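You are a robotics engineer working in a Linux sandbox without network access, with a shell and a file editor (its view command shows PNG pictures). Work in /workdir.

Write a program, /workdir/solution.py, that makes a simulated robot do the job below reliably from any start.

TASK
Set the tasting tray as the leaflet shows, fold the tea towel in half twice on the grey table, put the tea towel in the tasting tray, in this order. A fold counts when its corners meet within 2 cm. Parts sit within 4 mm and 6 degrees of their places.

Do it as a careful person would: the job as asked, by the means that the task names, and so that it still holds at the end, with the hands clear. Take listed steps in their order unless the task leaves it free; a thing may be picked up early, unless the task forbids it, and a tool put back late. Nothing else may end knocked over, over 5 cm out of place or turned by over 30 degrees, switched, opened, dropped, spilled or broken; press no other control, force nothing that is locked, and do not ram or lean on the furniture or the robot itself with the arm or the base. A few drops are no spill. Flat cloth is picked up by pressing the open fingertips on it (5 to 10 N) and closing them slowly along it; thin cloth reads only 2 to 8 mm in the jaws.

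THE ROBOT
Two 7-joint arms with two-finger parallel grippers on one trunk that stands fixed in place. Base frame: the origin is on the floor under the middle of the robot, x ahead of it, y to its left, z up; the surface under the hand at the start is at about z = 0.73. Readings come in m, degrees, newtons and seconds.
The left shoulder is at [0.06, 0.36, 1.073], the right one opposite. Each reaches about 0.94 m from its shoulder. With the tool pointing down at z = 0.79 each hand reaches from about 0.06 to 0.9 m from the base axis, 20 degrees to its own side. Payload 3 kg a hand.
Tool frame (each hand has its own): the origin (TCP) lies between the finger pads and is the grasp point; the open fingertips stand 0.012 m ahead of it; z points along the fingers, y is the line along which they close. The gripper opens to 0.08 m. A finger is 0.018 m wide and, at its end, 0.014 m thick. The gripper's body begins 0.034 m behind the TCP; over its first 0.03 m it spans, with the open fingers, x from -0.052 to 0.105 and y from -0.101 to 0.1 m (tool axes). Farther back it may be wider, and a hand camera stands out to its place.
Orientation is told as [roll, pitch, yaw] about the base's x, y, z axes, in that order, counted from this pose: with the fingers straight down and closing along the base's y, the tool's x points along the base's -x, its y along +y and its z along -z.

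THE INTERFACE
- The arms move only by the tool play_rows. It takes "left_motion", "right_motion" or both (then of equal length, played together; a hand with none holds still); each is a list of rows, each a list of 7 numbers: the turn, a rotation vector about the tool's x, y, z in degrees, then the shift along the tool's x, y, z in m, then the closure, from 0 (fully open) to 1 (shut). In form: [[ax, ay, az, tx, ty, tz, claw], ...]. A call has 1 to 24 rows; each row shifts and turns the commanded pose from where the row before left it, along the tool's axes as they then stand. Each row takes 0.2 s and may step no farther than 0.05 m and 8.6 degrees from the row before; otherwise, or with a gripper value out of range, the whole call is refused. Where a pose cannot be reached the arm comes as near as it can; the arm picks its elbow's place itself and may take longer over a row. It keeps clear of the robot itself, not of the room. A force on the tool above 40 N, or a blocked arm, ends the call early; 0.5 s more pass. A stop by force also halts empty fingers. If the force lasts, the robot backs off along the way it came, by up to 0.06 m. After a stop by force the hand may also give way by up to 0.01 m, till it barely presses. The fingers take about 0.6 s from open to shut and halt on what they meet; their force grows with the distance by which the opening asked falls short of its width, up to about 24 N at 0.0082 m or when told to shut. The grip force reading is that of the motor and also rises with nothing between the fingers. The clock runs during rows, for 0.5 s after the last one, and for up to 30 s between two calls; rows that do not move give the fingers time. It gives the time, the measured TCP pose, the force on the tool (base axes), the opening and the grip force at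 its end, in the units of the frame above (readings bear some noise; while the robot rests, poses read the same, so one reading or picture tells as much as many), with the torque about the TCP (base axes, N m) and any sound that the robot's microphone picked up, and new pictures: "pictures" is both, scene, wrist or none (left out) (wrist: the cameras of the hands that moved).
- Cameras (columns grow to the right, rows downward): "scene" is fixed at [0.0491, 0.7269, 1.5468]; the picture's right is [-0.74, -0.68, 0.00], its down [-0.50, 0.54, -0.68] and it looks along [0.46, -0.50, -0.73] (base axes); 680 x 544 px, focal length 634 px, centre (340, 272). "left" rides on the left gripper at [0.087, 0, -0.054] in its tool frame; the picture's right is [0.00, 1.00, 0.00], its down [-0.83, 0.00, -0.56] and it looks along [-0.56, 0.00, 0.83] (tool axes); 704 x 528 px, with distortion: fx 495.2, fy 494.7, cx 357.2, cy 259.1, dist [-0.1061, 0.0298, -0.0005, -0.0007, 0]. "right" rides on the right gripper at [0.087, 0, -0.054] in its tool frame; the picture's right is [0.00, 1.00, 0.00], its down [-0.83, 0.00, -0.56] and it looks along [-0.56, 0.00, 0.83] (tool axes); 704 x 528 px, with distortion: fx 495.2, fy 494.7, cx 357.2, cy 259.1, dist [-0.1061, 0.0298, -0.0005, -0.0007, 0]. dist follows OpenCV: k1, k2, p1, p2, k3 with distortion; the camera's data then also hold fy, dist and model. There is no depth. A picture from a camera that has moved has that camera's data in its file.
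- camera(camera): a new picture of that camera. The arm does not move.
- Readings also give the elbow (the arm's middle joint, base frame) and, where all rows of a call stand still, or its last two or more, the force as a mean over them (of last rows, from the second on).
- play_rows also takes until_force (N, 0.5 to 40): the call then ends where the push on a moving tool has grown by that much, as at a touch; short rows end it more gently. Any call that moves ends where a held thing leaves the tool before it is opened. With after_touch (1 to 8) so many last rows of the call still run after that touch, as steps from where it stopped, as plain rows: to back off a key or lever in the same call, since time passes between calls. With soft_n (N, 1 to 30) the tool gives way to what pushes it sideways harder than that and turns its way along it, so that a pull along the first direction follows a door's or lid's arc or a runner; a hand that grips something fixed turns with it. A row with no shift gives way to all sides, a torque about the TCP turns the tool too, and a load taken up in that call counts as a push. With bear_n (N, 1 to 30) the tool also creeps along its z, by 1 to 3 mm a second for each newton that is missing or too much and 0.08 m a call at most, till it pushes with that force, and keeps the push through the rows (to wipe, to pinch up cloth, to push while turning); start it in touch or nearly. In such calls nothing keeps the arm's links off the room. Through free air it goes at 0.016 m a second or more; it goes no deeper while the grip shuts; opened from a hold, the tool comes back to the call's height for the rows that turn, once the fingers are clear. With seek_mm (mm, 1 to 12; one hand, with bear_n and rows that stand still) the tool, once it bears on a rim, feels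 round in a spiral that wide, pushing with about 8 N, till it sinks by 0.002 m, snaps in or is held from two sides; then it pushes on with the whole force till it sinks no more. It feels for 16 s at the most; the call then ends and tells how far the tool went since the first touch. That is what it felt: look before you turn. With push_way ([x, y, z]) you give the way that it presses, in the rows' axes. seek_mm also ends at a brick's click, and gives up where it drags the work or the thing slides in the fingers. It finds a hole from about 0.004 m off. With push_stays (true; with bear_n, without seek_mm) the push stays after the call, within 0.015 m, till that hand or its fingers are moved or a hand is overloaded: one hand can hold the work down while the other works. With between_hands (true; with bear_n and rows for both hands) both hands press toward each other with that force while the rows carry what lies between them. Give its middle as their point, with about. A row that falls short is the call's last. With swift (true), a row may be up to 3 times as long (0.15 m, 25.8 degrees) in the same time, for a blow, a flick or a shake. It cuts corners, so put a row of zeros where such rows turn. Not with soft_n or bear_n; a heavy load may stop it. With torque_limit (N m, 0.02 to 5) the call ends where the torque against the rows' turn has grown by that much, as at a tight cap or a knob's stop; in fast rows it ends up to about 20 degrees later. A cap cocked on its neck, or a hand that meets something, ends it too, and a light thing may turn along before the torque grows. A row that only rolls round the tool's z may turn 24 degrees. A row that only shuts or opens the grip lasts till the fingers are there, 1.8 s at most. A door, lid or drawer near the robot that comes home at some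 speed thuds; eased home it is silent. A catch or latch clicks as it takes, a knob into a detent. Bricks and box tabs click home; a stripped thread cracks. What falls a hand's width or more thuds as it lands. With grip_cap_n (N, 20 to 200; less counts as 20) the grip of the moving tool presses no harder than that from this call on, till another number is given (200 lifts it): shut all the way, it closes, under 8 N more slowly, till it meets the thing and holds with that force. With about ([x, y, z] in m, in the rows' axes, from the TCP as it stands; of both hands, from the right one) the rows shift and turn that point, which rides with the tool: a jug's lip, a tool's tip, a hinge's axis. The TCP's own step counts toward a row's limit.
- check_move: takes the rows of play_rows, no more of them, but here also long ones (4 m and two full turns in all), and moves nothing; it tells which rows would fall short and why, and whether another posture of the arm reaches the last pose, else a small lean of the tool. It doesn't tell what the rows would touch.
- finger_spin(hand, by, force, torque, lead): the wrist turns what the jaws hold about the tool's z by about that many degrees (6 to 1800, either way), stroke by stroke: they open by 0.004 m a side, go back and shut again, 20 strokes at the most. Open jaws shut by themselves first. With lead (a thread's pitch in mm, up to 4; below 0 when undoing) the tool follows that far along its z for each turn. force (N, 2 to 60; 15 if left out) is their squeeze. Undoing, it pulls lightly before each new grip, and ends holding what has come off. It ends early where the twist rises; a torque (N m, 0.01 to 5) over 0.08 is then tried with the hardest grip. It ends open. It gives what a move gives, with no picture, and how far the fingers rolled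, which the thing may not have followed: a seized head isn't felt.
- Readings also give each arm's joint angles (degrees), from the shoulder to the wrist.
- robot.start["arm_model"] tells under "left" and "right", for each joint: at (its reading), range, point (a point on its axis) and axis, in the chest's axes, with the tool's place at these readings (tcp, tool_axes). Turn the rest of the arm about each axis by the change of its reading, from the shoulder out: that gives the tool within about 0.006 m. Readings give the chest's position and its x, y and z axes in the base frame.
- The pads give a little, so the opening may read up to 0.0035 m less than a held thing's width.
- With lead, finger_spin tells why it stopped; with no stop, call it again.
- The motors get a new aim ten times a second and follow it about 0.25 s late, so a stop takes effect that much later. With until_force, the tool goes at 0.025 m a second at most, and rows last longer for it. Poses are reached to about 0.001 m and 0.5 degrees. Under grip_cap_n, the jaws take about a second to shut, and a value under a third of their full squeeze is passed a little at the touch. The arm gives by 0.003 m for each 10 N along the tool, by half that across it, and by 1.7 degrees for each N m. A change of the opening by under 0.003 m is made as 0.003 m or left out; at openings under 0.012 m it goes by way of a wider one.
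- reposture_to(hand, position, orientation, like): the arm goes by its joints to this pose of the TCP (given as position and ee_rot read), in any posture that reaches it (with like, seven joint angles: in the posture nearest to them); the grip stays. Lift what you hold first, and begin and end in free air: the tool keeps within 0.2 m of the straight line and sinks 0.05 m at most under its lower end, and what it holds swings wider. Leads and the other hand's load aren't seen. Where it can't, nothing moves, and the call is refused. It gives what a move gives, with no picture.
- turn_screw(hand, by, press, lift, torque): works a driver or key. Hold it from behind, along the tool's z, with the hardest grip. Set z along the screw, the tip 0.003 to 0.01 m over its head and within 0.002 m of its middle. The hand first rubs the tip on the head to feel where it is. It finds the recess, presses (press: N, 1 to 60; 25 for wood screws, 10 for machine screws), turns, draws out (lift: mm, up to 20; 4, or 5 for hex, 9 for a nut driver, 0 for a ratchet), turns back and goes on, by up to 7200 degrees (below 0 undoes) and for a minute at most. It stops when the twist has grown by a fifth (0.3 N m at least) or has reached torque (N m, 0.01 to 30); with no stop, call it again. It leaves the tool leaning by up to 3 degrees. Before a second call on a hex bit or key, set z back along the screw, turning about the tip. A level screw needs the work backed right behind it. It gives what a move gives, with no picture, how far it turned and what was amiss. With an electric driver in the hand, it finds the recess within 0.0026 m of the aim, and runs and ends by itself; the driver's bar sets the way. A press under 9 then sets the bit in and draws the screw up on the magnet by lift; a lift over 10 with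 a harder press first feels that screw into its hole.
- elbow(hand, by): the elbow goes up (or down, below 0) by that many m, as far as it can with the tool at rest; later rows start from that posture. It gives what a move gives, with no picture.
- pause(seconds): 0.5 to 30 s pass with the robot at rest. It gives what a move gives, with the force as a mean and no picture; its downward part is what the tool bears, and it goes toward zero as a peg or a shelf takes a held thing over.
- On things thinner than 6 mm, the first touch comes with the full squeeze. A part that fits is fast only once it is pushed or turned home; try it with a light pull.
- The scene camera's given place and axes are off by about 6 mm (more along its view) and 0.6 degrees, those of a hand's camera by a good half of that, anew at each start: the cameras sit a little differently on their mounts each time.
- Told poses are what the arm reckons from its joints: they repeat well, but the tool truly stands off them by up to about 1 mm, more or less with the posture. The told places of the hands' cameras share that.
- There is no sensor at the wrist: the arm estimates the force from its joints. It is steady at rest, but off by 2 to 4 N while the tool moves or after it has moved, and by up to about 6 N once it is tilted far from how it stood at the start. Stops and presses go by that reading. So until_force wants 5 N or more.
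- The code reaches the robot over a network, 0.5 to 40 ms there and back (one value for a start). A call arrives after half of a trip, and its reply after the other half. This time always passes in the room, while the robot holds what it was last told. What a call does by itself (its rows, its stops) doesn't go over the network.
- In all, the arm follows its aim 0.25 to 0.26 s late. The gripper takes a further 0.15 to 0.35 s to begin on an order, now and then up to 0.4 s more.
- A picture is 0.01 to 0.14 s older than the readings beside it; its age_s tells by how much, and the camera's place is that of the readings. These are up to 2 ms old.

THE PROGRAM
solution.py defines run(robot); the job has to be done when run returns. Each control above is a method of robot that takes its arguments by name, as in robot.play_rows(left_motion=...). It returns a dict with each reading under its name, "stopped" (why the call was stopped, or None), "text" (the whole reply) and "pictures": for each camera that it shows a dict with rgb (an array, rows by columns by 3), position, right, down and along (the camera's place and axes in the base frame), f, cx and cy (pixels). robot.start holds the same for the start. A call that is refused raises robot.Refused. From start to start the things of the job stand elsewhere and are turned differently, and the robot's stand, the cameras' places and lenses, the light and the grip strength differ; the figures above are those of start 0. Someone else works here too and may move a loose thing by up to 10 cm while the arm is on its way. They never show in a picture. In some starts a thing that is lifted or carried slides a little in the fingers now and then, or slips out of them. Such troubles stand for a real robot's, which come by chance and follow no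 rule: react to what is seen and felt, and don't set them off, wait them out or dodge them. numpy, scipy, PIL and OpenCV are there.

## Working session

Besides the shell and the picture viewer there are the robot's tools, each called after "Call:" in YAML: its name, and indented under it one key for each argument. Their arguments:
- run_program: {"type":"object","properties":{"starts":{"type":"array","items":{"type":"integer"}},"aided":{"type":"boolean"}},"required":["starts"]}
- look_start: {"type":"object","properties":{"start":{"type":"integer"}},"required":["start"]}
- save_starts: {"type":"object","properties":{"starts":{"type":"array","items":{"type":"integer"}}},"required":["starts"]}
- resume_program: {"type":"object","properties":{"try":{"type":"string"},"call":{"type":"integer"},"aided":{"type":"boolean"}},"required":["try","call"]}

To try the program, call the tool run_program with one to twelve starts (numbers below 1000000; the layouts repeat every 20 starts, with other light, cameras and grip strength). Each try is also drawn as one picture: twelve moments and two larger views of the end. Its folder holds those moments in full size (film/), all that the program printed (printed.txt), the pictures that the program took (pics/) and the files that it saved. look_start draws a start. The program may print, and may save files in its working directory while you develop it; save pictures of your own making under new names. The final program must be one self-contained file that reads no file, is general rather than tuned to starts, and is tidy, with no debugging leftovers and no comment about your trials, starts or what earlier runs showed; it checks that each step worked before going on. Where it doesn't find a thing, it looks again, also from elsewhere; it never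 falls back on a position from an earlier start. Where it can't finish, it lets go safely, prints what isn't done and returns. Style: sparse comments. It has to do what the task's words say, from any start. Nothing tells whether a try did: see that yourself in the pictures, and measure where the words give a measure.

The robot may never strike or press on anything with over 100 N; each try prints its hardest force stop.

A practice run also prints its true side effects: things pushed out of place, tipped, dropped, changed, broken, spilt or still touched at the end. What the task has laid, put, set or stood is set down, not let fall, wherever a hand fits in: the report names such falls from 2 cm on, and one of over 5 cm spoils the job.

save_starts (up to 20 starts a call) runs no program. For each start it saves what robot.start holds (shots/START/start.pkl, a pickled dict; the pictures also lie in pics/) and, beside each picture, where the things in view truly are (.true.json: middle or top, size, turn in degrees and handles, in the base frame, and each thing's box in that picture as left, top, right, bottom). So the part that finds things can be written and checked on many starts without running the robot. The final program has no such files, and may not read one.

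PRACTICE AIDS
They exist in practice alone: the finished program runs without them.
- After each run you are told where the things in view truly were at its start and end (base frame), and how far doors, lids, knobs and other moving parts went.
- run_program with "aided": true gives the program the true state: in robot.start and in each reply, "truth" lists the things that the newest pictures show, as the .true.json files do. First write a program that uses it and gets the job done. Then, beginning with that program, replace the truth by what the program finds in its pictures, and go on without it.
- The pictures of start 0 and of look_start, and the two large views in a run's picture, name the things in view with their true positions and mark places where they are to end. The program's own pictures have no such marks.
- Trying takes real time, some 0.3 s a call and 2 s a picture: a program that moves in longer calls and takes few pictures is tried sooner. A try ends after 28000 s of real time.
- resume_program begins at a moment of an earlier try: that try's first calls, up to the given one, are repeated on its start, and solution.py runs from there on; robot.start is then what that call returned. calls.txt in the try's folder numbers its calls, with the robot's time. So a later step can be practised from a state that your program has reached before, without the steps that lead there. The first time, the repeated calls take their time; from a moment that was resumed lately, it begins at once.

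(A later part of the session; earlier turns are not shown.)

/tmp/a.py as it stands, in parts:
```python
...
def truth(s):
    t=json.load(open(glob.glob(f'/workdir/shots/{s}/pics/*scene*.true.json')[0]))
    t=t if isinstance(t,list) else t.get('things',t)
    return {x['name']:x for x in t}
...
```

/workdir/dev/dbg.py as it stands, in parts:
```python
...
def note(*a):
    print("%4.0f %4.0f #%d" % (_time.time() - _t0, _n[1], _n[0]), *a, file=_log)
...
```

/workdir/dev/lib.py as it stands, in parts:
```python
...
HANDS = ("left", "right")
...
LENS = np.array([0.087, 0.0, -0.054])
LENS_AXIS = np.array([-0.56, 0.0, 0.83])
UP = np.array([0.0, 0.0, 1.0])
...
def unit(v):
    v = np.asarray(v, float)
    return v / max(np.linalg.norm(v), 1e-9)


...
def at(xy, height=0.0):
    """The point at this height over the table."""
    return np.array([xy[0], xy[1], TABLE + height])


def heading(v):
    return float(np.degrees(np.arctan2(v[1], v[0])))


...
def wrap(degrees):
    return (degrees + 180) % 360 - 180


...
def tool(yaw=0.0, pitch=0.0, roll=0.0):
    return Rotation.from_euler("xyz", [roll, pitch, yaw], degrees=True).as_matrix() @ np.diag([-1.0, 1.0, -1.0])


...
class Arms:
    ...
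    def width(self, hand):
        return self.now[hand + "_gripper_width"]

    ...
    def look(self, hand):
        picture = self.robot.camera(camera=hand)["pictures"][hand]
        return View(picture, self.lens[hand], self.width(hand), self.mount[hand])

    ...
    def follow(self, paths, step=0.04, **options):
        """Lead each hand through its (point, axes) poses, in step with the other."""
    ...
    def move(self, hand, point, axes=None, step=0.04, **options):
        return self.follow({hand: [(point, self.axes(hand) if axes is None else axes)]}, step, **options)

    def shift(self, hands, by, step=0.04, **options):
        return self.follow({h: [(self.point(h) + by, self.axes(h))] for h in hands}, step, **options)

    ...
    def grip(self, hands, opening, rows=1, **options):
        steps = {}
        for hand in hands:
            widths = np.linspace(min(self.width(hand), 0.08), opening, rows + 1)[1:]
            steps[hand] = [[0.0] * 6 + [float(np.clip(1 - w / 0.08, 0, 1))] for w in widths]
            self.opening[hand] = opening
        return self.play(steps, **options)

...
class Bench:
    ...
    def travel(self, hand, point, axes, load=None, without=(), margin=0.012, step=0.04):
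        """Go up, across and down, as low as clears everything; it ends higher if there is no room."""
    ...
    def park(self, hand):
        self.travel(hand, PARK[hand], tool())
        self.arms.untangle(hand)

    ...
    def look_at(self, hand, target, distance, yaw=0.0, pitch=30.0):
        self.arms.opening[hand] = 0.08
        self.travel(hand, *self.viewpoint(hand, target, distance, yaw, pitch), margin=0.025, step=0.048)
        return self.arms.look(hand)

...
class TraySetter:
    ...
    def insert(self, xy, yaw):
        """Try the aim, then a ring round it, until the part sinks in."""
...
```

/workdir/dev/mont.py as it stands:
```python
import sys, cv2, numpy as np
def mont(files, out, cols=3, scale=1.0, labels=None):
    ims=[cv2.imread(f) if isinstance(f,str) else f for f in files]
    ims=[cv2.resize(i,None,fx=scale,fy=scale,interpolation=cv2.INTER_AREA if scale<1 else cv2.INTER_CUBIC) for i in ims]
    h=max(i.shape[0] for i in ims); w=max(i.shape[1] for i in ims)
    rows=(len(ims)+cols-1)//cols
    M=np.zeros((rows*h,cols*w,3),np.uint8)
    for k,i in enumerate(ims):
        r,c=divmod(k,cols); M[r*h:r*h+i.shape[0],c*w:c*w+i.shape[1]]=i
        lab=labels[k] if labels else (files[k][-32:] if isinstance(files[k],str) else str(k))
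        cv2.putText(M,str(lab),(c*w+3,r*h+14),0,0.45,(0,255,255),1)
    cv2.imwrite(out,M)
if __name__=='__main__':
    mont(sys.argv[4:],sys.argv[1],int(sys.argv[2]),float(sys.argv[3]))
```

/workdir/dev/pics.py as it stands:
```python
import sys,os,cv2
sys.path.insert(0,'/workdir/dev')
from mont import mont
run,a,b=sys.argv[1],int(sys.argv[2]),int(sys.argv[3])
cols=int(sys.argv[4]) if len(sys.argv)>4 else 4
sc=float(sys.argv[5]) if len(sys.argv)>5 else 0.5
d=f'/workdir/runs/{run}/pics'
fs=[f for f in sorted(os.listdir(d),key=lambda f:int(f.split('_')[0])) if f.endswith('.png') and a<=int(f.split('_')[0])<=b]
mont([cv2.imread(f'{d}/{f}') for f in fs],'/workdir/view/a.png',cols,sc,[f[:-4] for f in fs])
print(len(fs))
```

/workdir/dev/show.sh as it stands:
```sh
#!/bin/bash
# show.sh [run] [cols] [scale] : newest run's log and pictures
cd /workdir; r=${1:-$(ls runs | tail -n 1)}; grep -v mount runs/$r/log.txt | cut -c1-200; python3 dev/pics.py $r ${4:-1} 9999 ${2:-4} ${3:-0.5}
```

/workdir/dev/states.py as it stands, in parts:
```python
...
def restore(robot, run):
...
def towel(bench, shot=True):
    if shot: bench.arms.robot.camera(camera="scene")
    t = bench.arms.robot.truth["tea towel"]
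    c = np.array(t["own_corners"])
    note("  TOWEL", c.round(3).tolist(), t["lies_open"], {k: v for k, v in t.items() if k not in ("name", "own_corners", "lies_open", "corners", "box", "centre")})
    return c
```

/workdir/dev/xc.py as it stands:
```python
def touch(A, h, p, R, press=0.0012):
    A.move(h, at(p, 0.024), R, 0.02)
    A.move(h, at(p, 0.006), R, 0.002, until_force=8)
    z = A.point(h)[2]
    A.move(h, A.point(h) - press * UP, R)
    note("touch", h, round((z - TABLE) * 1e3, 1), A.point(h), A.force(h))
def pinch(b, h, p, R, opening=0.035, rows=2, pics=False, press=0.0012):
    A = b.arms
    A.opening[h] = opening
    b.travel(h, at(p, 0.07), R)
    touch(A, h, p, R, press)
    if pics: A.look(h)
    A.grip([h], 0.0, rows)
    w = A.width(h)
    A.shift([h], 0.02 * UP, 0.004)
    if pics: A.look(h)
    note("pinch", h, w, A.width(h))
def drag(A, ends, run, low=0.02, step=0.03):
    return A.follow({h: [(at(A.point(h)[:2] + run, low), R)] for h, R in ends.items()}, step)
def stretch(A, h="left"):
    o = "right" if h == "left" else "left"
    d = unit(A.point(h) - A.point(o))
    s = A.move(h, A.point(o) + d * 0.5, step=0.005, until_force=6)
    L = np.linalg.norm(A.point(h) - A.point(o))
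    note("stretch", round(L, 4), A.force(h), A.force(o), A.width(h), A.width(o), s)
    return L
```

View /workdir/view/a.png

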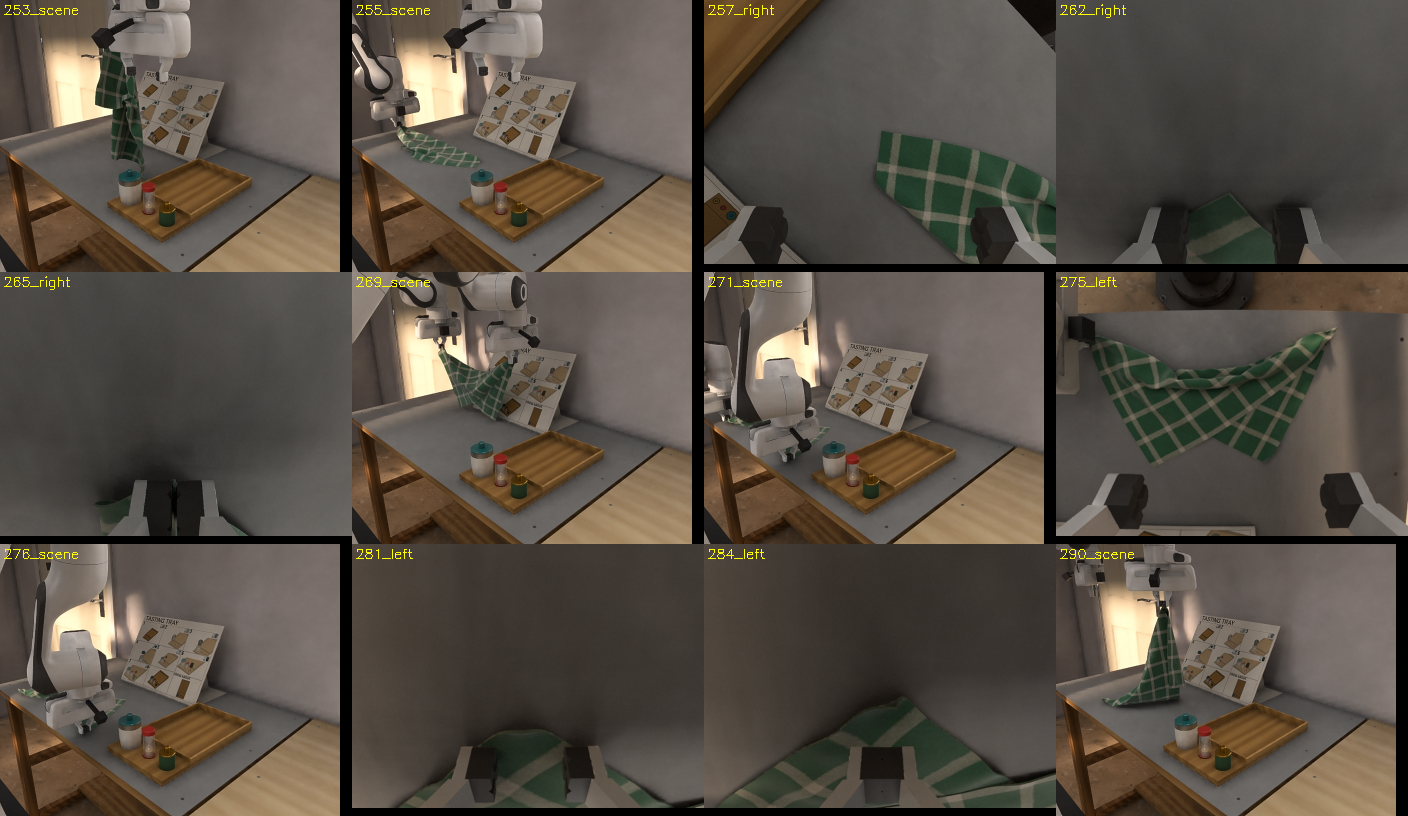

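```bash
cd /workdir; sed -n '205,210p;238,243p' runs/017_start10/calls.txt; cat > dev/x1.py <<'E'
def run(robot):
    b = restore(robot, "012_start10"); A = b.arms
    c = towel(b); near = b.near_edge[0]; yc = b.tray.row[1] + 0.33; xm = near + 0.2
    ym = yc + 0.12
    k = 1
    d = unit(c[2] - c[k]) + unit(c[0] - c[k])
    pinch(b, "left", c[k] + 0.012 * unit(d), tool(heading(d)), 0.04, pics=True, press=0.0025)
    A.shift(HANDS, 0.1 * UP)
    ends = {"left": tool(-45), "right": tool(45)}
    A.follow({"left": [(at((xm, ym + 0.17), 0.36), tool(-45))], "right": [(at((xm, ym - 0.17), 0.36), tool(45))]}, 0.03)
    L = stretch(A); towel(b)
    A.shift(["left"], np.array([0, -0.008, 0]))
    A.shift(HANDS, np.array([0.17, 0, -0.06]), 0.03); towel(b)
    drag(A, ends, [-0.33, 0], 0.017); c = towel(b)
    A.grip(HANDS, 0.04); A.shift(HANDS, 0.08 * UP, 0.02); b.park("right")
    b.look_at("left", at((xm - 0.01, ym + 0.03)), 0.47); c = towel(b)
E
./mk dev/dbg.py dev/states.py dev/xc.py dev/x1.py
```

```text
205 237.7 s camera
206 240.0 s play_rows
207 240.1 s camera
208 240.1 s camera
209 240.2 s camera
210 242.9 s play_rows
238 295.7 s play_rows
239 298.8 s play_rows
240 298.8 s camera
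241 298.9 s camera
242 303.6 s play_rows
243 304.8 s play_rows
```

Call:
resume_program:
  try: "runs/017_start10"
  call: 241
  aided: true

```text
start 10: the program ran to its end; ended at 344 s after 27 calls; force stops 0; side effects: none; picture: runs/018_start10/film.png
truly, at the start (base frame, m): tasting cup middle [0.517, -0.201, 0.763], turned 97.0 degrees; infuser basket middle [0.658, -0.103, 0.757], turned 104.0 degrees; cup lid middle [0.678, -0.198, 0.743], turned -150.0 degrees; sand timer middle [0.733, -0.061, 0.772], turned 48.0 degrees; leaf caddy middle [0.437, 0.041, 0.753], turned 37.0 degrees; caddy lid middle [0.521, -0.041, 0.742], turned -85.0 degrees; tea towel middle [0.586, 0.219, 0.749], its own corners [[0.465, 0.155, 0.731], [0.557, 0.153, 0.731], [0.699, 0.324, 0.731], [0.644, 0.186, 0.731]], 20% lying open; grey table top [0.68, -0.035, 0.73], turned -90.0 degrees; tasting tray top [0.643, -0.365, 0.736], turned -90.0 degrees; tasting tray middle [0.595, -0.365, 0.744], turned -90.0 degrees; tasting tray leaflet middle [0.874, -0.035, 0.863], turned -90.0 degrees
truly, at the end (base frame, m): tasting cup middle [0.458, -0.3, 0.769], turned 136.0 degrees; infuser basket middle [0.459, -0.299, 0.787], turned 114.0 degrees; cup lid middle [0.46, -0.299, 0.821], turned -150.0 degrees; sand timer middle [0.459, -0.373, 0.778], turned -32.0 degrees; leaf caddy middle [0.459, -0.437, 0.759], turned -14.0 degrees; caddy lid middle [0.458, -0.437, 0.787], turned -15.0 degrees; tea towel middle [0.575, -0.042, 0.74], its own corners [[0.452, 0.118, 0.748], [0.715, 0.025, 0.744], [0.394, -0.081, 0.748], [0.68, -0.103, 0.763]], 34% lying open; grey table top [0.68, -0.035, 0.73], turned -90.0 degrees; tasting tray top [0.643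, -0.365, 0.736], turned -90.0 degrees; tasting tray middle [0.595, -0.365, 0.744], turned -90.0 degrees; tasting tray leaflet middle [0.874, -0.035, 0.863], turned -90.0 degrees
truly, parts that move: door lever turns from 0 (shut) to 40 (open) degrees: -0 at the start, -0 to -0 on the way, -0 at the end
```

```bash
cd /workdir; dev/show.sh "" 3 0.65 280
```

```text
  94    0 #3   TOWEL [[0.401, 0.32, 0.753], [0.645, 0.191, 0.743], [0.415, -0.154, 0.746], [0.659, -0.02, 0.731]] 0.51 {'top_z': 0.771}
 105  308 #7 touch left 14.1 [0.6335 0.1876 0.7438] [-2.5  1.4  6.7]
 117  316 #11 pinch left 0.0 0.0
 137  329 #15 stretch 0.4995 [-0.8 -1.1 -1.3] [-1.1  0.  -0.2] 0.0 0.0021 None
 137  329 #16   TOWEL [[0.441, 0.166, 0.747], [0.671, 0.013, 0.743], [0.554, -0.094, 1.086], [0.552, -0.099, 0.823]] 0.23 {'top_z': 1.088}
 143  332 #19   TOWEL [[0.45, 0.106, 0.746], [0.719, 0.042, 0.743], [0.724, -0.095, 1.025], [0.792, -0.114, 0.763]] 0.23 {'top_z': 1.027}
 151  336 #21   TOWEL [[0.452, 0.118, 0.748], [0.715, 0.025, 0.744], [0.393, -0.093, 0.744], [0.676, -0.1, 0.769]] 0.34 {'top_z': 0.771}
 158  344 #27   TOWEL [[0.452, 0.118, 0.748], [0.715, 0.025, 0.744], [0.394, -0.081, 0.748], [0.68, -0.103, 0.763]] 0.34 {'top_z': 0.767}
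9
```

View /workdir/view/a.png

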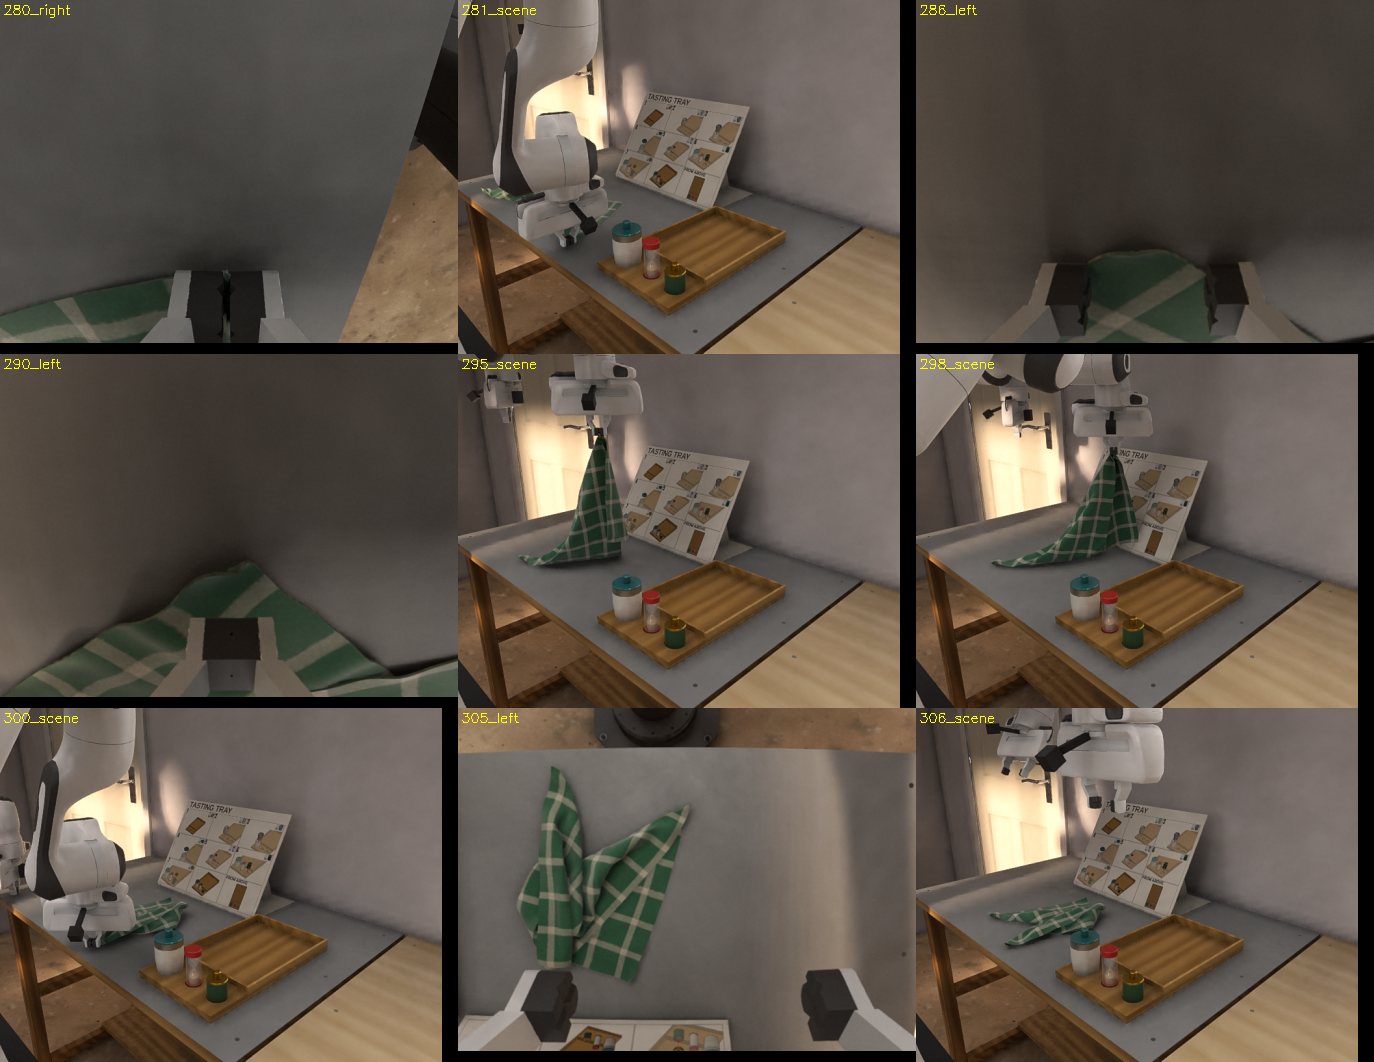

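```bash
cd /workdir; sed -n 5,11p runs/018_start10/trace.txt | cut -c1-200; cat > dev/x1.py <<'E'
def run(robot):
    b = restore(robot, "012_start10"); A = b.arms
    c = towel(b); near = b.near_edge[0]; yc = b.tray.row[1] + 0.33; xm = near + 0.2
    A.grip(["right"], 0.08); A.shift(["right"], 0.08 * UP)
    k = 1
    d = unit(c[2] - c[k]) + unit(c[0] - c[k])
    p = c[k] + 0.012 * unit(d); R = tool(heading(d))
    axes = tool(45, -25)
    b.travel("right", at(p) - axes @ (LENS + 0.3 * LENS_AXIS), axes)
    h = "left"
    A.opening[h] = 0.04
    b.travel(h, at(p, 0.07), R); A.look("right"); A.look(h)
    touch(A, h, p, R, 0.0025)
    A.look("right"); A.look(h)
    for w in (0.03, 0.02, 0.013, 0.0):
        A.grip([h], w); A.look("right"); A.look(h)
E
./mk dev/dbg.py dev/states.py dev/xc.py dev/x1.py
```

```text
#5 304.9 play_rows L[3 [ 0.2 -1.6 46. ] c0.50] p[0.6329 0.1886 0.7541] r[   0.2   -0.2 -165.4] f[-1.1 -0.4 -1.1] w0.0399 g0 {} 
#6 307.1 play_rows L[10 [ 0.4  0.6 18.1] c0.50] p[0.6332 0.1877 0.7441] r[   0.     0.  -165.8] f[-0.4  0.2  0.6] w0.0399 g0 {'until_force': 8} stopped in row 8 (left hand): the force on the tool chan
#7 307.9 play_rows L[1 [0.  0.  2.5] c0.50] p[0.6335 0.1876 0.7438] r[   0.     0.1 -165.8] f[-2.5  1.4  6.7] w0.0399 g0 {} 
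#8 307.9 camera {'camera': 'left'} 
#9 314.7 play_rows L[2 [0. 0. 0.] c1.00] p[0.634  0.1879 0.7439] r[   0.     0.3 -165.9] f[0.1 0.1 5.1] w0.0000 g2 {} 
#10 316.4 play_rows L[6 [  0.1   0.  -20. ] c1.00] p[0.6329 0.1885 0.7611] r[  -0.1    0.2 -165.9] f[-1.   0.  -1.5] w0.0000 g2 {} 
#11 316.4 camera {'camera': 'left'} 
```

Call:
resume_program:
  try: "runs/017_start10"
  call: 241
  aided: true

```text
start 10: the program ran to its end; ended at 319 s after 26 calls; force stops 0; side effects: tea towel is still touched; picture: runs/019_start10/film.png
truly, at the start (base frame, m): tasting cup middle [0.517, -0.201, 0.763], turned 97.0 degrees; infuser basket middle [0.658, -0.103, 0.757], turned 104.0 degrees; cup lid middle [0.678, -0.198, 0.743], turned -150.0 degrees; sand timer middle [0.733, -0.061, 0.772], turned 48.0 degrees; leaf caddy middle [0.437, 0.041, 0.753], turned 37.0 degrees; caddy lid middle [0.521, -0.041, 0.742], turned -85.0 degrees; tea towel middle [0.586, 0.219, 0.749], its own corners [[0.465, 0.155, 0.731], [0.557, 0.153, 0.731], [0.699, 0.324, 0.731], [0.644, 0.186, 0.731]], 20% lying open; grey table top [0.68, -0.035, 0.73], turned -90.0 degrees; tasting tray top [0.643, -0.365, 0.736], turned -90.0 degrees; tasting tray middle [0.595, -0.365, 0.744], turned -90.0 degrees; tasting tray leaflet middle [0.874, -0.035, 0.863], turned -90.0 degrees
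truly, at the end (base frame, m): tasting cup middle [0.458, -0.3, 0.769], turned 136.0 degrees; infuser basket middle [0.459, -0.299, 0.787], turned 114.0 degrees; cup lid middle [0.46, -0.299, 0.821], turned -150.0 degrees; sand timer middle [0.459, -0.373, 0.778], turned -32.0 degrees; leaf caddy middle [0.459, -0.437, 0.759], turned -14.0 degrees; caddy lid middle [0.458, -0.437, 0.787], turned -15.0 degrees; tea towel middle [0.517, 0.092, 0.736], its own corners [[0.429, 0.338, 0.752], [0.654, 0.195, 0.738], [0.408, -0.152, 0.734], [0.662, -0.016, 0.731]], 50% lying open; grey table top [0.68, -0.035, 0.73], turned -90.0 degrees; tasting tray top [0.643, -0.365, 0.736], turned -90.0 degrees; tasting tray leaflet middle [0.874, -0.035, 0.863], turned -90.0 degrees
```

```bash
cd /workdir; grep play_rows runs/019_start10/trace.txt | tail -n 6 | cut -c1-140; python3 - <<'E'
import sys,os,cv2; sys.path.insert(0,'dev')
from mont import mont
d='runs/019_start10/pics/'
f=sorted(x for x in os.listdir(d) if x.endswith('png'))
R=[cv2.imread(d+x)[150:350,250:470] for x in f if 'right' in x][1:]
L=[cv2.resize(cv2.imread(d+x)[208:528,180:532],(220,200)) for x in f if 'left' in x][1:]
mont([cv2.resize(x,None,fx=2,fy=2,interpolation=cv2.INTER_CUBIC) for x in R+L],'view/a.png',6,0.6)
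E
```

```text
#11 312.6 play_rows L[9 [ 0.8  0.1 17.2] c0.50] p[0.6341 0.1883 0.744 ] r[   0.1   -0.1 -165.3] f[-2.8 -0.1  1. ] w0.0399 g0 {'until_force':
#12 313.4 play_rows L[1 [ 0.  -0.   2.5] c0.50] p[0.634  0.1885 0.7438] r[  -0.1    0.4 -165.9] f[-3.6 -1.   6.3] w0.0399 g0 {} 
#15 314.6 play_rows L[1 [0. 0. 0.] c0.62] p[0.634  0.1883 0.7438] r[  -0.2    0.2 -166. ] f[-2.3 -1.5  5.8] w0.0301 g0 {} 
#18 316.4 play_rows L[1 [0. 0. 0.] c0.75] p[0.6336 0.1886 0.7438] r[  -0.2    0.3 -166.2] f[-2.6 -0.6  6.4] w0.0203 g0 {} 
#21 317.8 play_rows L[1 [0. 0. 0.] c0.84] p[0.6341 0.1885 0.7438] r[  -0.4    0.3 -166.3] f[-1.1  0.9  5.1] w0.0136 g0 {} 
#24 318.9 play_rows L[1 [0. 0. 0.] c1.00] p[0.6338 0.1884 0.744 ] r[  -0.2    0.3 -166.4] f[-0.9 -0.9  5.7] w0.0000 g25 {} 
```

View /workdir/view/a.png

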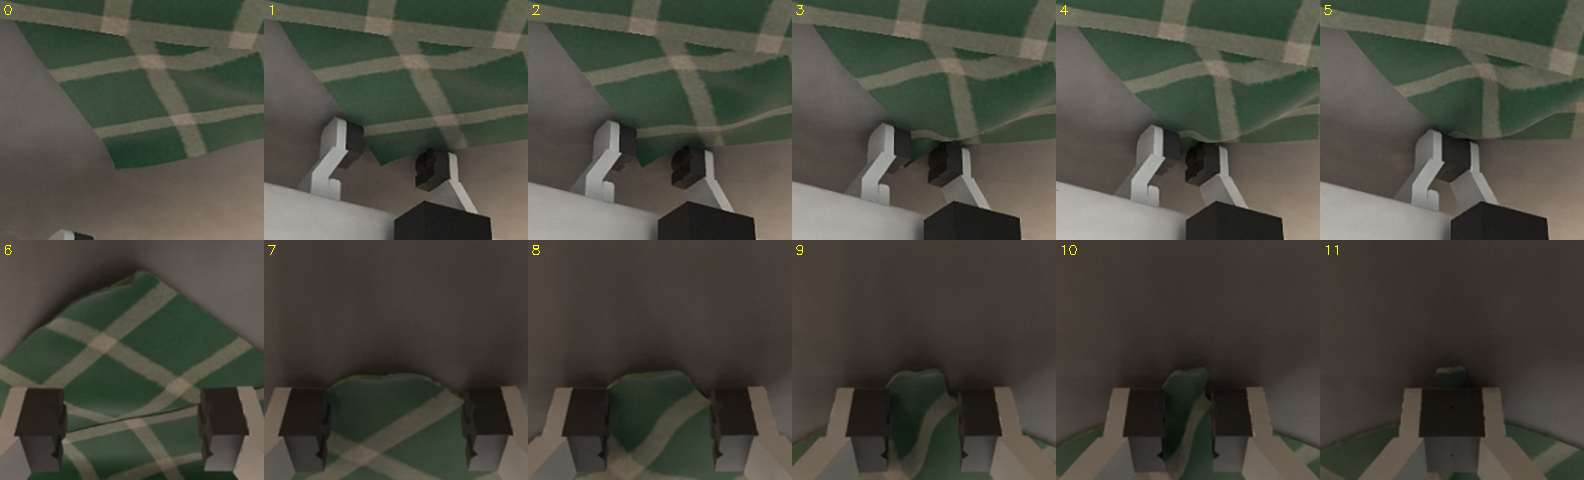

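```bash
cd /workdir; cat > dev/x1.py <<'E'
def run(robot):
    b = restore(robot, "012_start10"); A = b.arms
    c = towel(b)
    A.grip(["right"], 0.08); A.shift(["right"], 0.08 * UP); b.park("right")
    h = "left"
    for k, opening, inset, mode in [(1, .04, .012, "step"), (1, .03, .022, "one"), (3, .03, .022, "bear"), (3, .04, .025, "one"), (1, .025, .018, "bear"), (3, .03, .018, "step"), (1, .04, .03, "bear"), (3, .025, .018, "one")]:
        c = np.array(A.robot.truth["tea towel"]["own_corners"])
        d = unit((unit(c[2] - c[k]) + unit(c[0] - c[k])) * [1, 1, 0])
        p = c[k] + inset * d; R = tool(heading(d) % 360 - 360)
        A.opening[h] = opening
        b.travel(h, at(p, 0.05), R)
        touch(A, h, p, R, 0.0025)
        t = A.now["time"]
        if mode == "step":
            for w in (opening - 0.01, 0.013, 0.0): A.grip([h], w)
        elif mode == "one": A.grip([h], 0.0)
        else: A.grip([h], 0.0, 5, bear_n=6)
        w, g, dt = A.width(h), A.now[h + "_grip_force"], A.now["time"] - t
        A.shift([h], 0.035 * UP, 0.01); A.look(h)
        note(k, opening, inset, mode, round(dt, 1), w, g, A.width(h), A.now[h + "_grip_force"], A.robot.truth["tea towel"]["own_corners"][k])
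        A.move(h, at(p - 0.004 * d, 0.0145), R, 0.01); A.grip([h], opening); A.shift([h], 0.06 * UP, 0.02); A.look(h)
E
./mk dev/dbg.py dev/states.py dev/xc.py dev/x1.py
```

```text
(no output)
```

Call:
resume_program:
  try: "runs/017_start10"
  call: 241
  aided: true

```text
start 10: the program crashed; ended at 348 s after 32 calls; force stops 0; side effects: none; picture: runs/020_start10/film.png
truly, at the start (base frame, m): tasting cup middle [0.517, -0.201, 0.763], turned 97.0 degrees; infuser basket middle [0.658, -0.103, 0.757], turned 104.0 degrees; cup lid middle [0.678, -0.198, 0.743], turned -150.0 degrees; sand timer middle [0.733, -0.061, 0.772], turned 48.0 degrees; leaf caddy middle [0.437, 0.041, 0.753], turned 37.0 degrees; caddy lid middle [0.521, -0.041, 0.742], turned -85.0 degrees; tea towel middle [0.586, 0.219, 0.749], its own corners [[0.465, 0.155, 0.731], [0.557, 0.153, 0.731], [0.699, 0.324, 0.731], [0.644, 0.186, 0.731]], 20% lying open; grey table top [0.68, -0.035, 0.73], turned -90.0 degrees; tasting tray top [0.643, -0.365, 0.736], turned -90.0 degrees; tasting tray middle [0.595, -0.365, 0.744], turned -90.0 degrees; tasting tray leaflet middle [0.874, -0.035, 0.863], turned -90.0 degrees
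truly, at the end (base frame, m): tasting cup middle [0.458, -0.3, 0.769], turned 136.0 degrees; infuser basket middle [0.459, -0.299, 0.787], turned 114.0 degrees; cup lid middle [0.46, -0.299, 0.821], turned -150.0 degrees; sand timer middle [0.459, -0.373, 0.778], turned -32.0 degrees; leaf caddy middle [0.459, -0.437, 0.759], turned -14.0 degrees; caddy lid middle [0.458, -0.437, 0.787], turned -15.0 degrees; tea towel middle [0.518, 0.092, 0.736], its own corners [[0.432, 0.34, 0.752], [0.659, 0.19, 0.743], [0.409, -0.152, 0.733], [0.663, -0.016, 0.731]], 51% lying open; grey table top [0.68, -0.035, 0.73], turned -90.0 degrees; tasting tray top [0.643, -0.365, 0.736], turned -90.0 degrees; tasting tray leaflet middle [0.874, -0.035, 0.863], turned -90.0 degrees; tasting tray middle [0.595, -0.365, 0.744], turned -90.0 degrees
Traceback (most recent call last):
  File "solution.py", line 1207, in run
    b.travel(h, at(p, 0.05), R)
    ~~~~~~~~^^^^^^^^^^^^^^^^^^^
  File "solution.py", line 668, in travel
    raise Trouble(f"the {hand} hand did not arrive ({stopped})")
<run_path>.Trouble: the left hand did not arrive (None)
```

```bash
cd /workdir; dev/show.sh "" 6 0.35 283
```

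```text
   3    0 #3   TOWEL [[0.401, 0.32, 0.753], [0.645, 0.191, 0.743], [0.415, -0.154, 0.746], [0.659, -0.02, 0.731]] 0.51 {'top_z': 0.771}
  12  313 #10 touch left 14.0 [0.6341 0.1883 0.7438] [-2.4 -1.9  5.6]
  24  323 #15 1 0.04 0.012 step 8.3 0.0 25.4 0.0 25.3 [0.653, 0.194, 0.743]
  33  332 #23 touch left 14.3 [0.6332 0.1887 0.744 ] [-4.2 -0.6  8.4]
  38  335 #26 1 0.03 0.022 one 1.8 0.0 25.8 0.0 26.1 [0.659, 0.189, 0.743]
4
```

View /workdir/view/a.png

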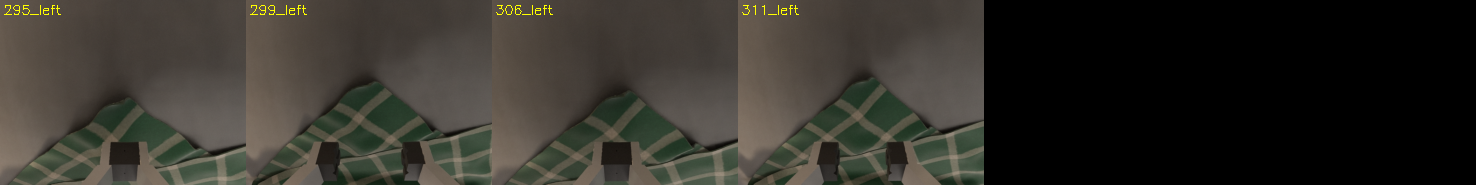

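```bash
cd /workdir; cat > dev/x1.py <<'E'
def run(robot):
    b = restore(robot, "012_start10"); A = b.arms
    c = towel(b)
    A.grip(["right"], 0.08); A.shift(["right"], 0.08 * UP); b.park("right")
    h = "left"
    for k, opening, inset, turn, press, mode in [(3, .035, .014, 0, .0012, "one"), (3, .03, .022, 0, .0025, "bear"), (1, .03, .022, 0, .0025, "bear"), (1, .03, .022, 0, .004, "one"), (1, .05, .035, 0, .0025, "one"),
            (1, .03, .02, 45, .0025, "one"), (1, .03, .02, -45, .0025, "one"), (1, .04, .015, 90, .0025, "one"), (3, .03, .02, 45, .0025, "one"), (3, .04, .015, 90, .0025, "one"), (1, .035, .014, 0, .0008, "one")]:
        c = np.array(A.robot.truth["tea towel"]["own_corners"])
        d = unit((unit(c[2] - c[k]) + unit(c[0] - c[k])) * [1, 1, 0])
        p = c[k] + inset * d; R = tool((heading(d) + turn + 110) % 180 - 110)
        A.opening[h] = opening
        b.travel(h, at(p, 0.05), R)
        touch(A, h, p, R, press)
        t = A.now["time"]
        if mode == "one": A.grip([h], 0.0)
        else: A.grip([h], 0.0, 5, bear_n=7)
        w, g, dt = A.width(h), A.now[h + "_grip_force"], A.now["time"] - t
        A.shift([h], 0.035 * UP, 0.01); A.look(h)
        note(k, opening, inset, turn, press, mode, round(dt, 1), w, g, A.width(h), A.now[h + "_grip_force"], A.robot.truth["tea towel"]["own_corners"][k])
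        A.move(h, at(p - 0.004 * d, 0.0145), R, 0.01); A.grip([h], opening); A.shift([h], 0.06 * UP, 0.02); A.look(h)
E
./mk dev/dbg.py dev/states.py dev/xc.py dev/x1.py
```

```text
(no output)
```

Call:
resume_program:
  try: "runs/017_start10"
  call: 241
  aided: true

```text
start 10: the program ran to its end; ended at 470 s after 127 calls; force stops 0; side effects: none; picture: runs/021_start10/film.png
truly, at the start (base frame, m): tasting cup middle [0.517, -0.201, 0.763], turned 97.0 degrees; infuser basket middle [0.658, -0.103, 0.757], turned 104.0 degrees; cup lid middle [0.678, -0.198, 0.743], turned -150.0 degrees; sand timer middle [0.733, -0.061, 0.772], turned 48.0 degrees; leaf caddy middle [0.437, 0.041, 0.753], turned 37.0 degrees; caddy lid middle [0.521, -0.041, 0.742], turned -85.0 degrees; tea towel middle [0.586, 0.219, 0.749], its own corners [[0.465, 0.155, 0.731], [0.557, 0.153, 0.731], [0.699, 0.324, 0.731], [0.644, 0.186, 0.731]], 20% lying open; grey table top [0.68, -0.035, 0.73], turned -90.0 degrees; tasting tray top [0.643, -0.365, 0.736], turned -90.0 degrees; tasting tray middle [0.595, -0.365, 0.744], turned -90.0 degrees; tasting tray leaflet middle [0.874, -0.035, 0.863], turned -90.0 degrees
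truly, at the end (base frame, m): tasting cup middle [0.458, -0.3, 0.769], turned 136.0 degrees; infuser basket middle [0.459, -0.299, 0.787], turned 114.0 degrees; cup lid middle [0.46, -0.299, 0.821], turned -150.0 degrees; sand timer middle [0.459, -0.373, 0.778], turned -32.0 degrees; leaf caddy middle [0.459, -0.437, 0.759], turned -14.0 degrees; caddy lid middle [0.458, -0.437, 0.787], turned -15.0 degrees; tea towel middle [0.585, 0.112, 0.734], its own corners [[0.576, 0.369, 0.74], [0.712, 0.204, 0.731], [0.458, -0.126, 0.732], [0.72, -0.021, 0.731]], 56% lying open; grey table top [0.68, -0.035, 0.73], turned -90.0 degrees; tasting tray top [0.643, -0.365, 0.736], turned -90.0 degrees; tasting tray leaflet middle [0.874, -0.035, 0.863], turned -90.0 degrees; tasting tray middle [0.595, -0.365, 0.744], turned -90.0 degrees
```

```bash
cd /workdir; dev/show.sh "" 6 0.35 283
```

```text
   3    0 #3   TOWEL [[0.401, 0.32, 0.753], [0.645, 0.191, 0.743], [0.415, -0.154, 0.746], [0.659, -0.02, 0.731]] 0.51 {'top_z': 0.771}
  12  311 #10 touch left 14.0 [ 0.6458 -0.0167  0.7438] [-1.  -0.2  2.3]
  21  318 #13 3 0.035 0.014 0 0.0012 one 5.5 0.0007 1.8 0.0 0.0 [0.668, -0.022, 0.731]
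  29  327 #21 touch left 13.8 [ 0.6472 -0.0181  0.7436] [-1.9  1.4  5.2]
  35  332 #24 3 0.03 0.022 0 0.0025 bear 3.2 0.0 25.6 0.0 25.9 [0.674, -0.024, 0.731]
  44  341 #32 touch left 14.3 [0.624  0.1855 0.744 ] [0.4 3.  5.4]
  59  355 #35 1 0.03 0.022 0 0.0025 bear 12.3 0.0 17.4 0.0 17.2 [0.652, 0.187, 0.744]
  67  363 #43 touch left 14.2 [0.6308 0.1842 0.7438] [-2.   0.7  6.7]
  71  367 #46 1 0.03 0.022 0 0.004 one 1.8 0.0 25.7 0.0 25.8 [0.658, 0.19, 0.743]
  80  376 #54 touch left 14.2 [0.6238 0.1899 0.7439] [-1.9 -0.7  5.3]
  89  383 #57 1 0.05 0.035 0 0.0025 one 5.6 0.0028 8.4 0.0028 7.8 [0.656, 0.207, 0.77]
 100  393 #65 touch left 13.9 [0.6471 0.1961 0.7437] [-2.8 -0.1  4.1]
 108  400 #68 1 0.03 0.02 45 0.0025 one 5.6 0.001 2.2 0.0003 0.1 [0.674, 0.197, 0.739]
 117  411 #76 touch left 13.9 [0.6537 0.2013 0.7436] [-0.4 -0.4  4.4]
 121  413 #79 1 0.03 0.02 -45 0.0025 one 1.1 0.0024 33.2 0.0021 33.2 [0.663, 0.195, 0.777]
 131  423 #87 touch left 14.0 [0.6727 0.2077 0.7437] [-1.4  0.5  6.5]
 135  426 #90 1 0.04 0.015 90 0.0025 one 1.3 0.0024 33.0 0.0024 32.6 [0.673, 0.208, 0.775]
 145  437 #98 touch left 14.1 [ 0.6831 -0.017   0.7438] [-2.1 -0.1  3.1]
 149  440 #101 3 0.03 0.02 45 0.0025 one 1.4 0.0024 33.3 0.0024 33.0 [0.695, -0.012, 0.763]
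 158  449 #109 touch left 13.5 [ 0.6939 -0.0153  0.7433] [-0.5  0.3  5.2]
 162  452 #112 3 0.04 0.015 90 0.0025 one 1.2 0.0024 33.1 0.0024 33.0 [0.694, -0.015, 0.765]
 171  462 #120 touch left 14.0 [0.6848 0.2093 0.7441] [-0.2  0.5  0.8]
 176  465 #123 1 0.035 0.014 0 0.0008 one 1.7 0.0024 33.5 0.0024 32.8 [0.699, 0.212, 0.764]
22
```

View /workdir/view/a.png

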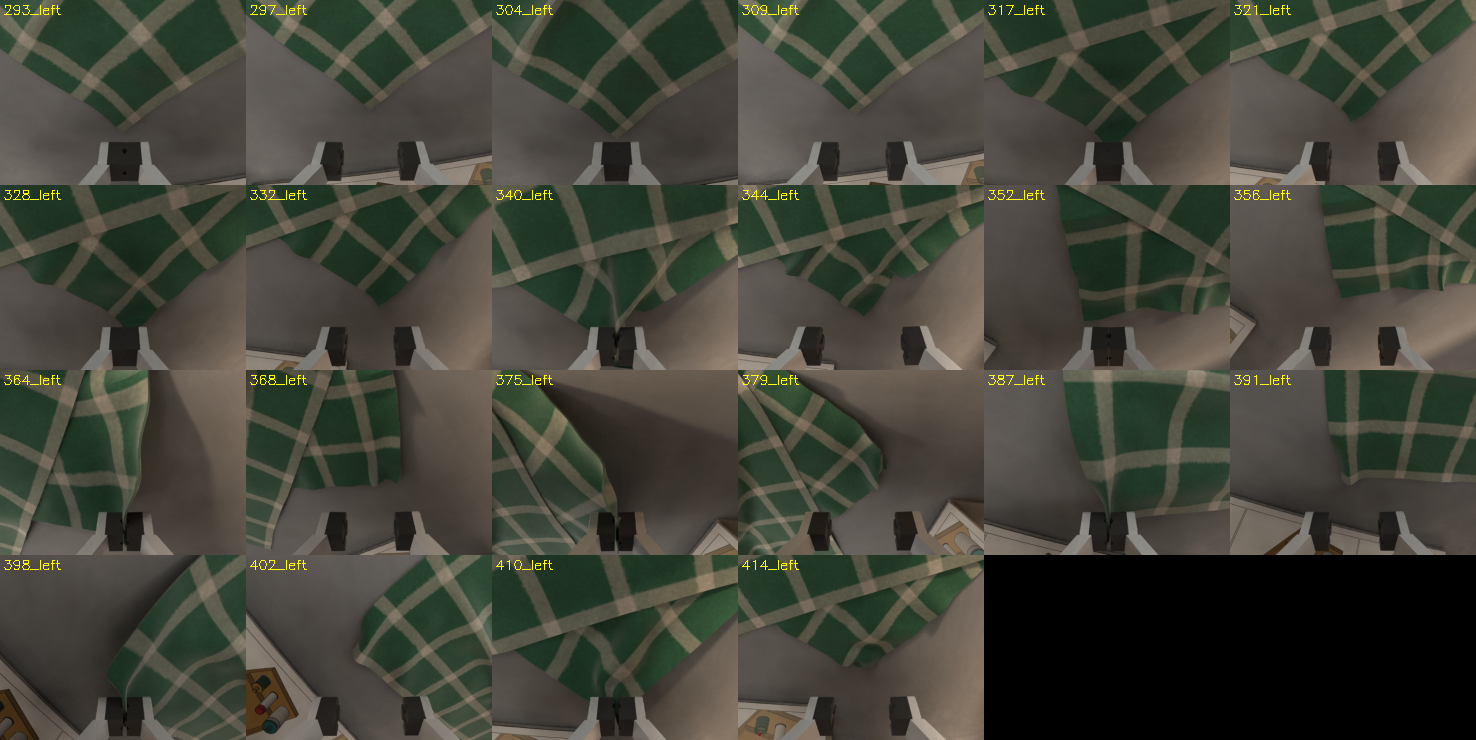

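```bash
cd /workdir
cat > dev/x1.py <<'E'
def run(robot):
    b = restore(robot, "012_start10"); A = b.arms
    c = towel(b); near = b.near_edge[0]; yc = b.tray.row[1] + 0.33; xm = near + 0.2
    ym = yc + 0.12
    k = 1
    e, f = unit((c[2] - c[k]) * [1, 1, 0]), unit((c[0] - c[k]) * [1, 1, 0])
    pinch(b, "left", c[k] + 0.018 * e + 0.012 * f, tool(wrap(heading(e) + 90)), 0.045, pics=True, press=0.0022)
    if A.width("left") < 0.001: return
    A.shift(HANDS, 0.1 * UP)
    ends = {"left": tool(0), "right": tool(45)}
    A.follow({"left": [(at((xm, ym + 0.19), 0.36), tool(0))], "right": [(at((xm, ym - 0.19), 0.36), tool(45))]}, 0.03)
    L = stretch(A); towel(b)
    A.shift(["left"], np.array([0, -0.008, 0]))
    A.shift(HANDS, np.array([0.17, 0, -0.06]), 0.03); towel(b)
    drag(A, ends, [-0.33, 0], 0.017); c = towel(b)
    A.grip(HANDS, 0.04); A.shift(HANDS, 0.08 * UP, 0.02); b.park("right")
    b.look_at("left", at((xm - 0.01, ym + 0.0)), 0.47); c = towel(b)
E
./mk dev/dbg.py dev/states.py dev/xc.py dev/x1.py
```

```text
(no output)
```

Call:
resume_program:
  try: "runs/017_start10"
  call: 241
  aided: true

```text
start 10: the program ran to its end; ended at 335 s after 26 calls; force stops 0; side effects: none; picture: runs/022_start10/film.png
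truly, at the start (base frame, m): tasting cup middle [0.517, -0.201, 0.763], turned 97.0 degrees; infuser basket middle [0.658, -0.103, 0.757], turned 104.0 degrees; cup lid middle [0.678, -0.198, 0.743], turned -150.0 degrees; sand timer middle [0.733, -0.061, 0.772], turned 48.0 degrees; leaf caddy middle [0.437, 0.041, 0.753], turned 37.0 degrees; caddy lid middle [0.521, -0.041, 0.742], turned -85.0 degrees; tea towel middle [0.586, 0.219, 0.749], its own corners [[0.465, 0.155, 0.731], [0.557, 0.153, 0.731], [0.699, 0.324, 0.731], [0.644, 0.186, 0.731]], 20% lying open; grey table top [0.68, -0.035, 0.73], turned -90.0 degrees; tasting tray top [0.643, -0.365, 0.736], turned -90.0 degrees; tasting tray middle [0.595, -0.365, 0.744], turned -90.0 degrees; tasting tray leaflet middle [0.874, -0.035, 0.863], turned -90.0 degrees
truly, at the end (base frame, m): tasting cup middle [0.458, -0.3, 0.769], turned 136.0 degrees; infuser basket middle [0.459, -0.299, 0.787], turned 114.0 degrees; cup lid middle [0.46, -0.299, 0.821], turned -150.0 degrees; sand timer middle [0.459, -0.373, 0.778], turned -32.0 degrees; leaf caddy middle [0.459, -0.437, 0.759], turned -14.0 degrees; caddy lid middle [0.458, -0.437, 0.787], turned -15.0 degrees; tea towel middle [0.45, 0.15, 0.738], its own corners [[0.601, 0.341, 0.734], [0.404, 0.292, 0.751], [0.399, -0.115, 0.731], [0.534, 0.138, 0.731]], 41% lying open; grey table top [0.68, -0.035, 0.73], turned -90.0 degrees; tasting tray top [0.643, -0.365, 0.736], turned -90.0 degrees; tasting tray middle [0.595, -0.365, 0.744], turned -90.0 degrees; tasting tray leaflet middle [0.874, -0.035, 0.863], turned -90.0 degrees
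```

```bash
cd /workdir; dev/show.sh "" 4 0.55 283
```

```text
   2    0 #3   TOWEL [[0.401, 0.32, 0.753], [0.645, 0.191, 0.743], [0.415, -0.154, 0.746], [0.659, -0.02, 0.731]] 0.51 {'top_z': 0.771}
  10  305 #7 touch left 14.3 [0.6254 0.1815 0.7441] [ 1.1 -1.   3.2]
  23  314 #11 pinch left 0.0035 0.0032
  32  320 #14 stretch 0.3987 [-1.6 -2.8 -0.3] [-1.7  3.6  0.8] 0.0035 0.0021 stopped in row 8 (left hand): the force on the tool changed by as much as was asked; the commanded pose now lies on the row
  33  320 #15   TOWEL [[0.505, 0.32, 0.846], [0.572, 0.298, 1.08], [0.553, -0.111, 1.086], [0.58, 0.146, 0.956]] 0.16 {'top_z': 1.095}
  37  323 #18   TOWEL [[0.699, 0.328, 0.785], [0.743, 0.292, 1.02], [0.722, -0.112, 1.025], [0.757, 0.143, 0.897]] 0.15 {'top_z': 1.032}
  45  327 #20   TOWEL [[0.603, 0.34, 0.733], [0.413, 0.291, 0.736], [0.393, -0.112, 0.743], [0.534, 0.137, 0.731]] 0.4 {'top_z': 0.756}
  52  335 #26   TOWEL [[0.601, 0.341, 0.734], [0.404, 0.292, 0.751], [0.399, -0.115, 0.731], [0.534, 0.138, 0.731]] 0.41 {'top_z': 0.756}
7
```

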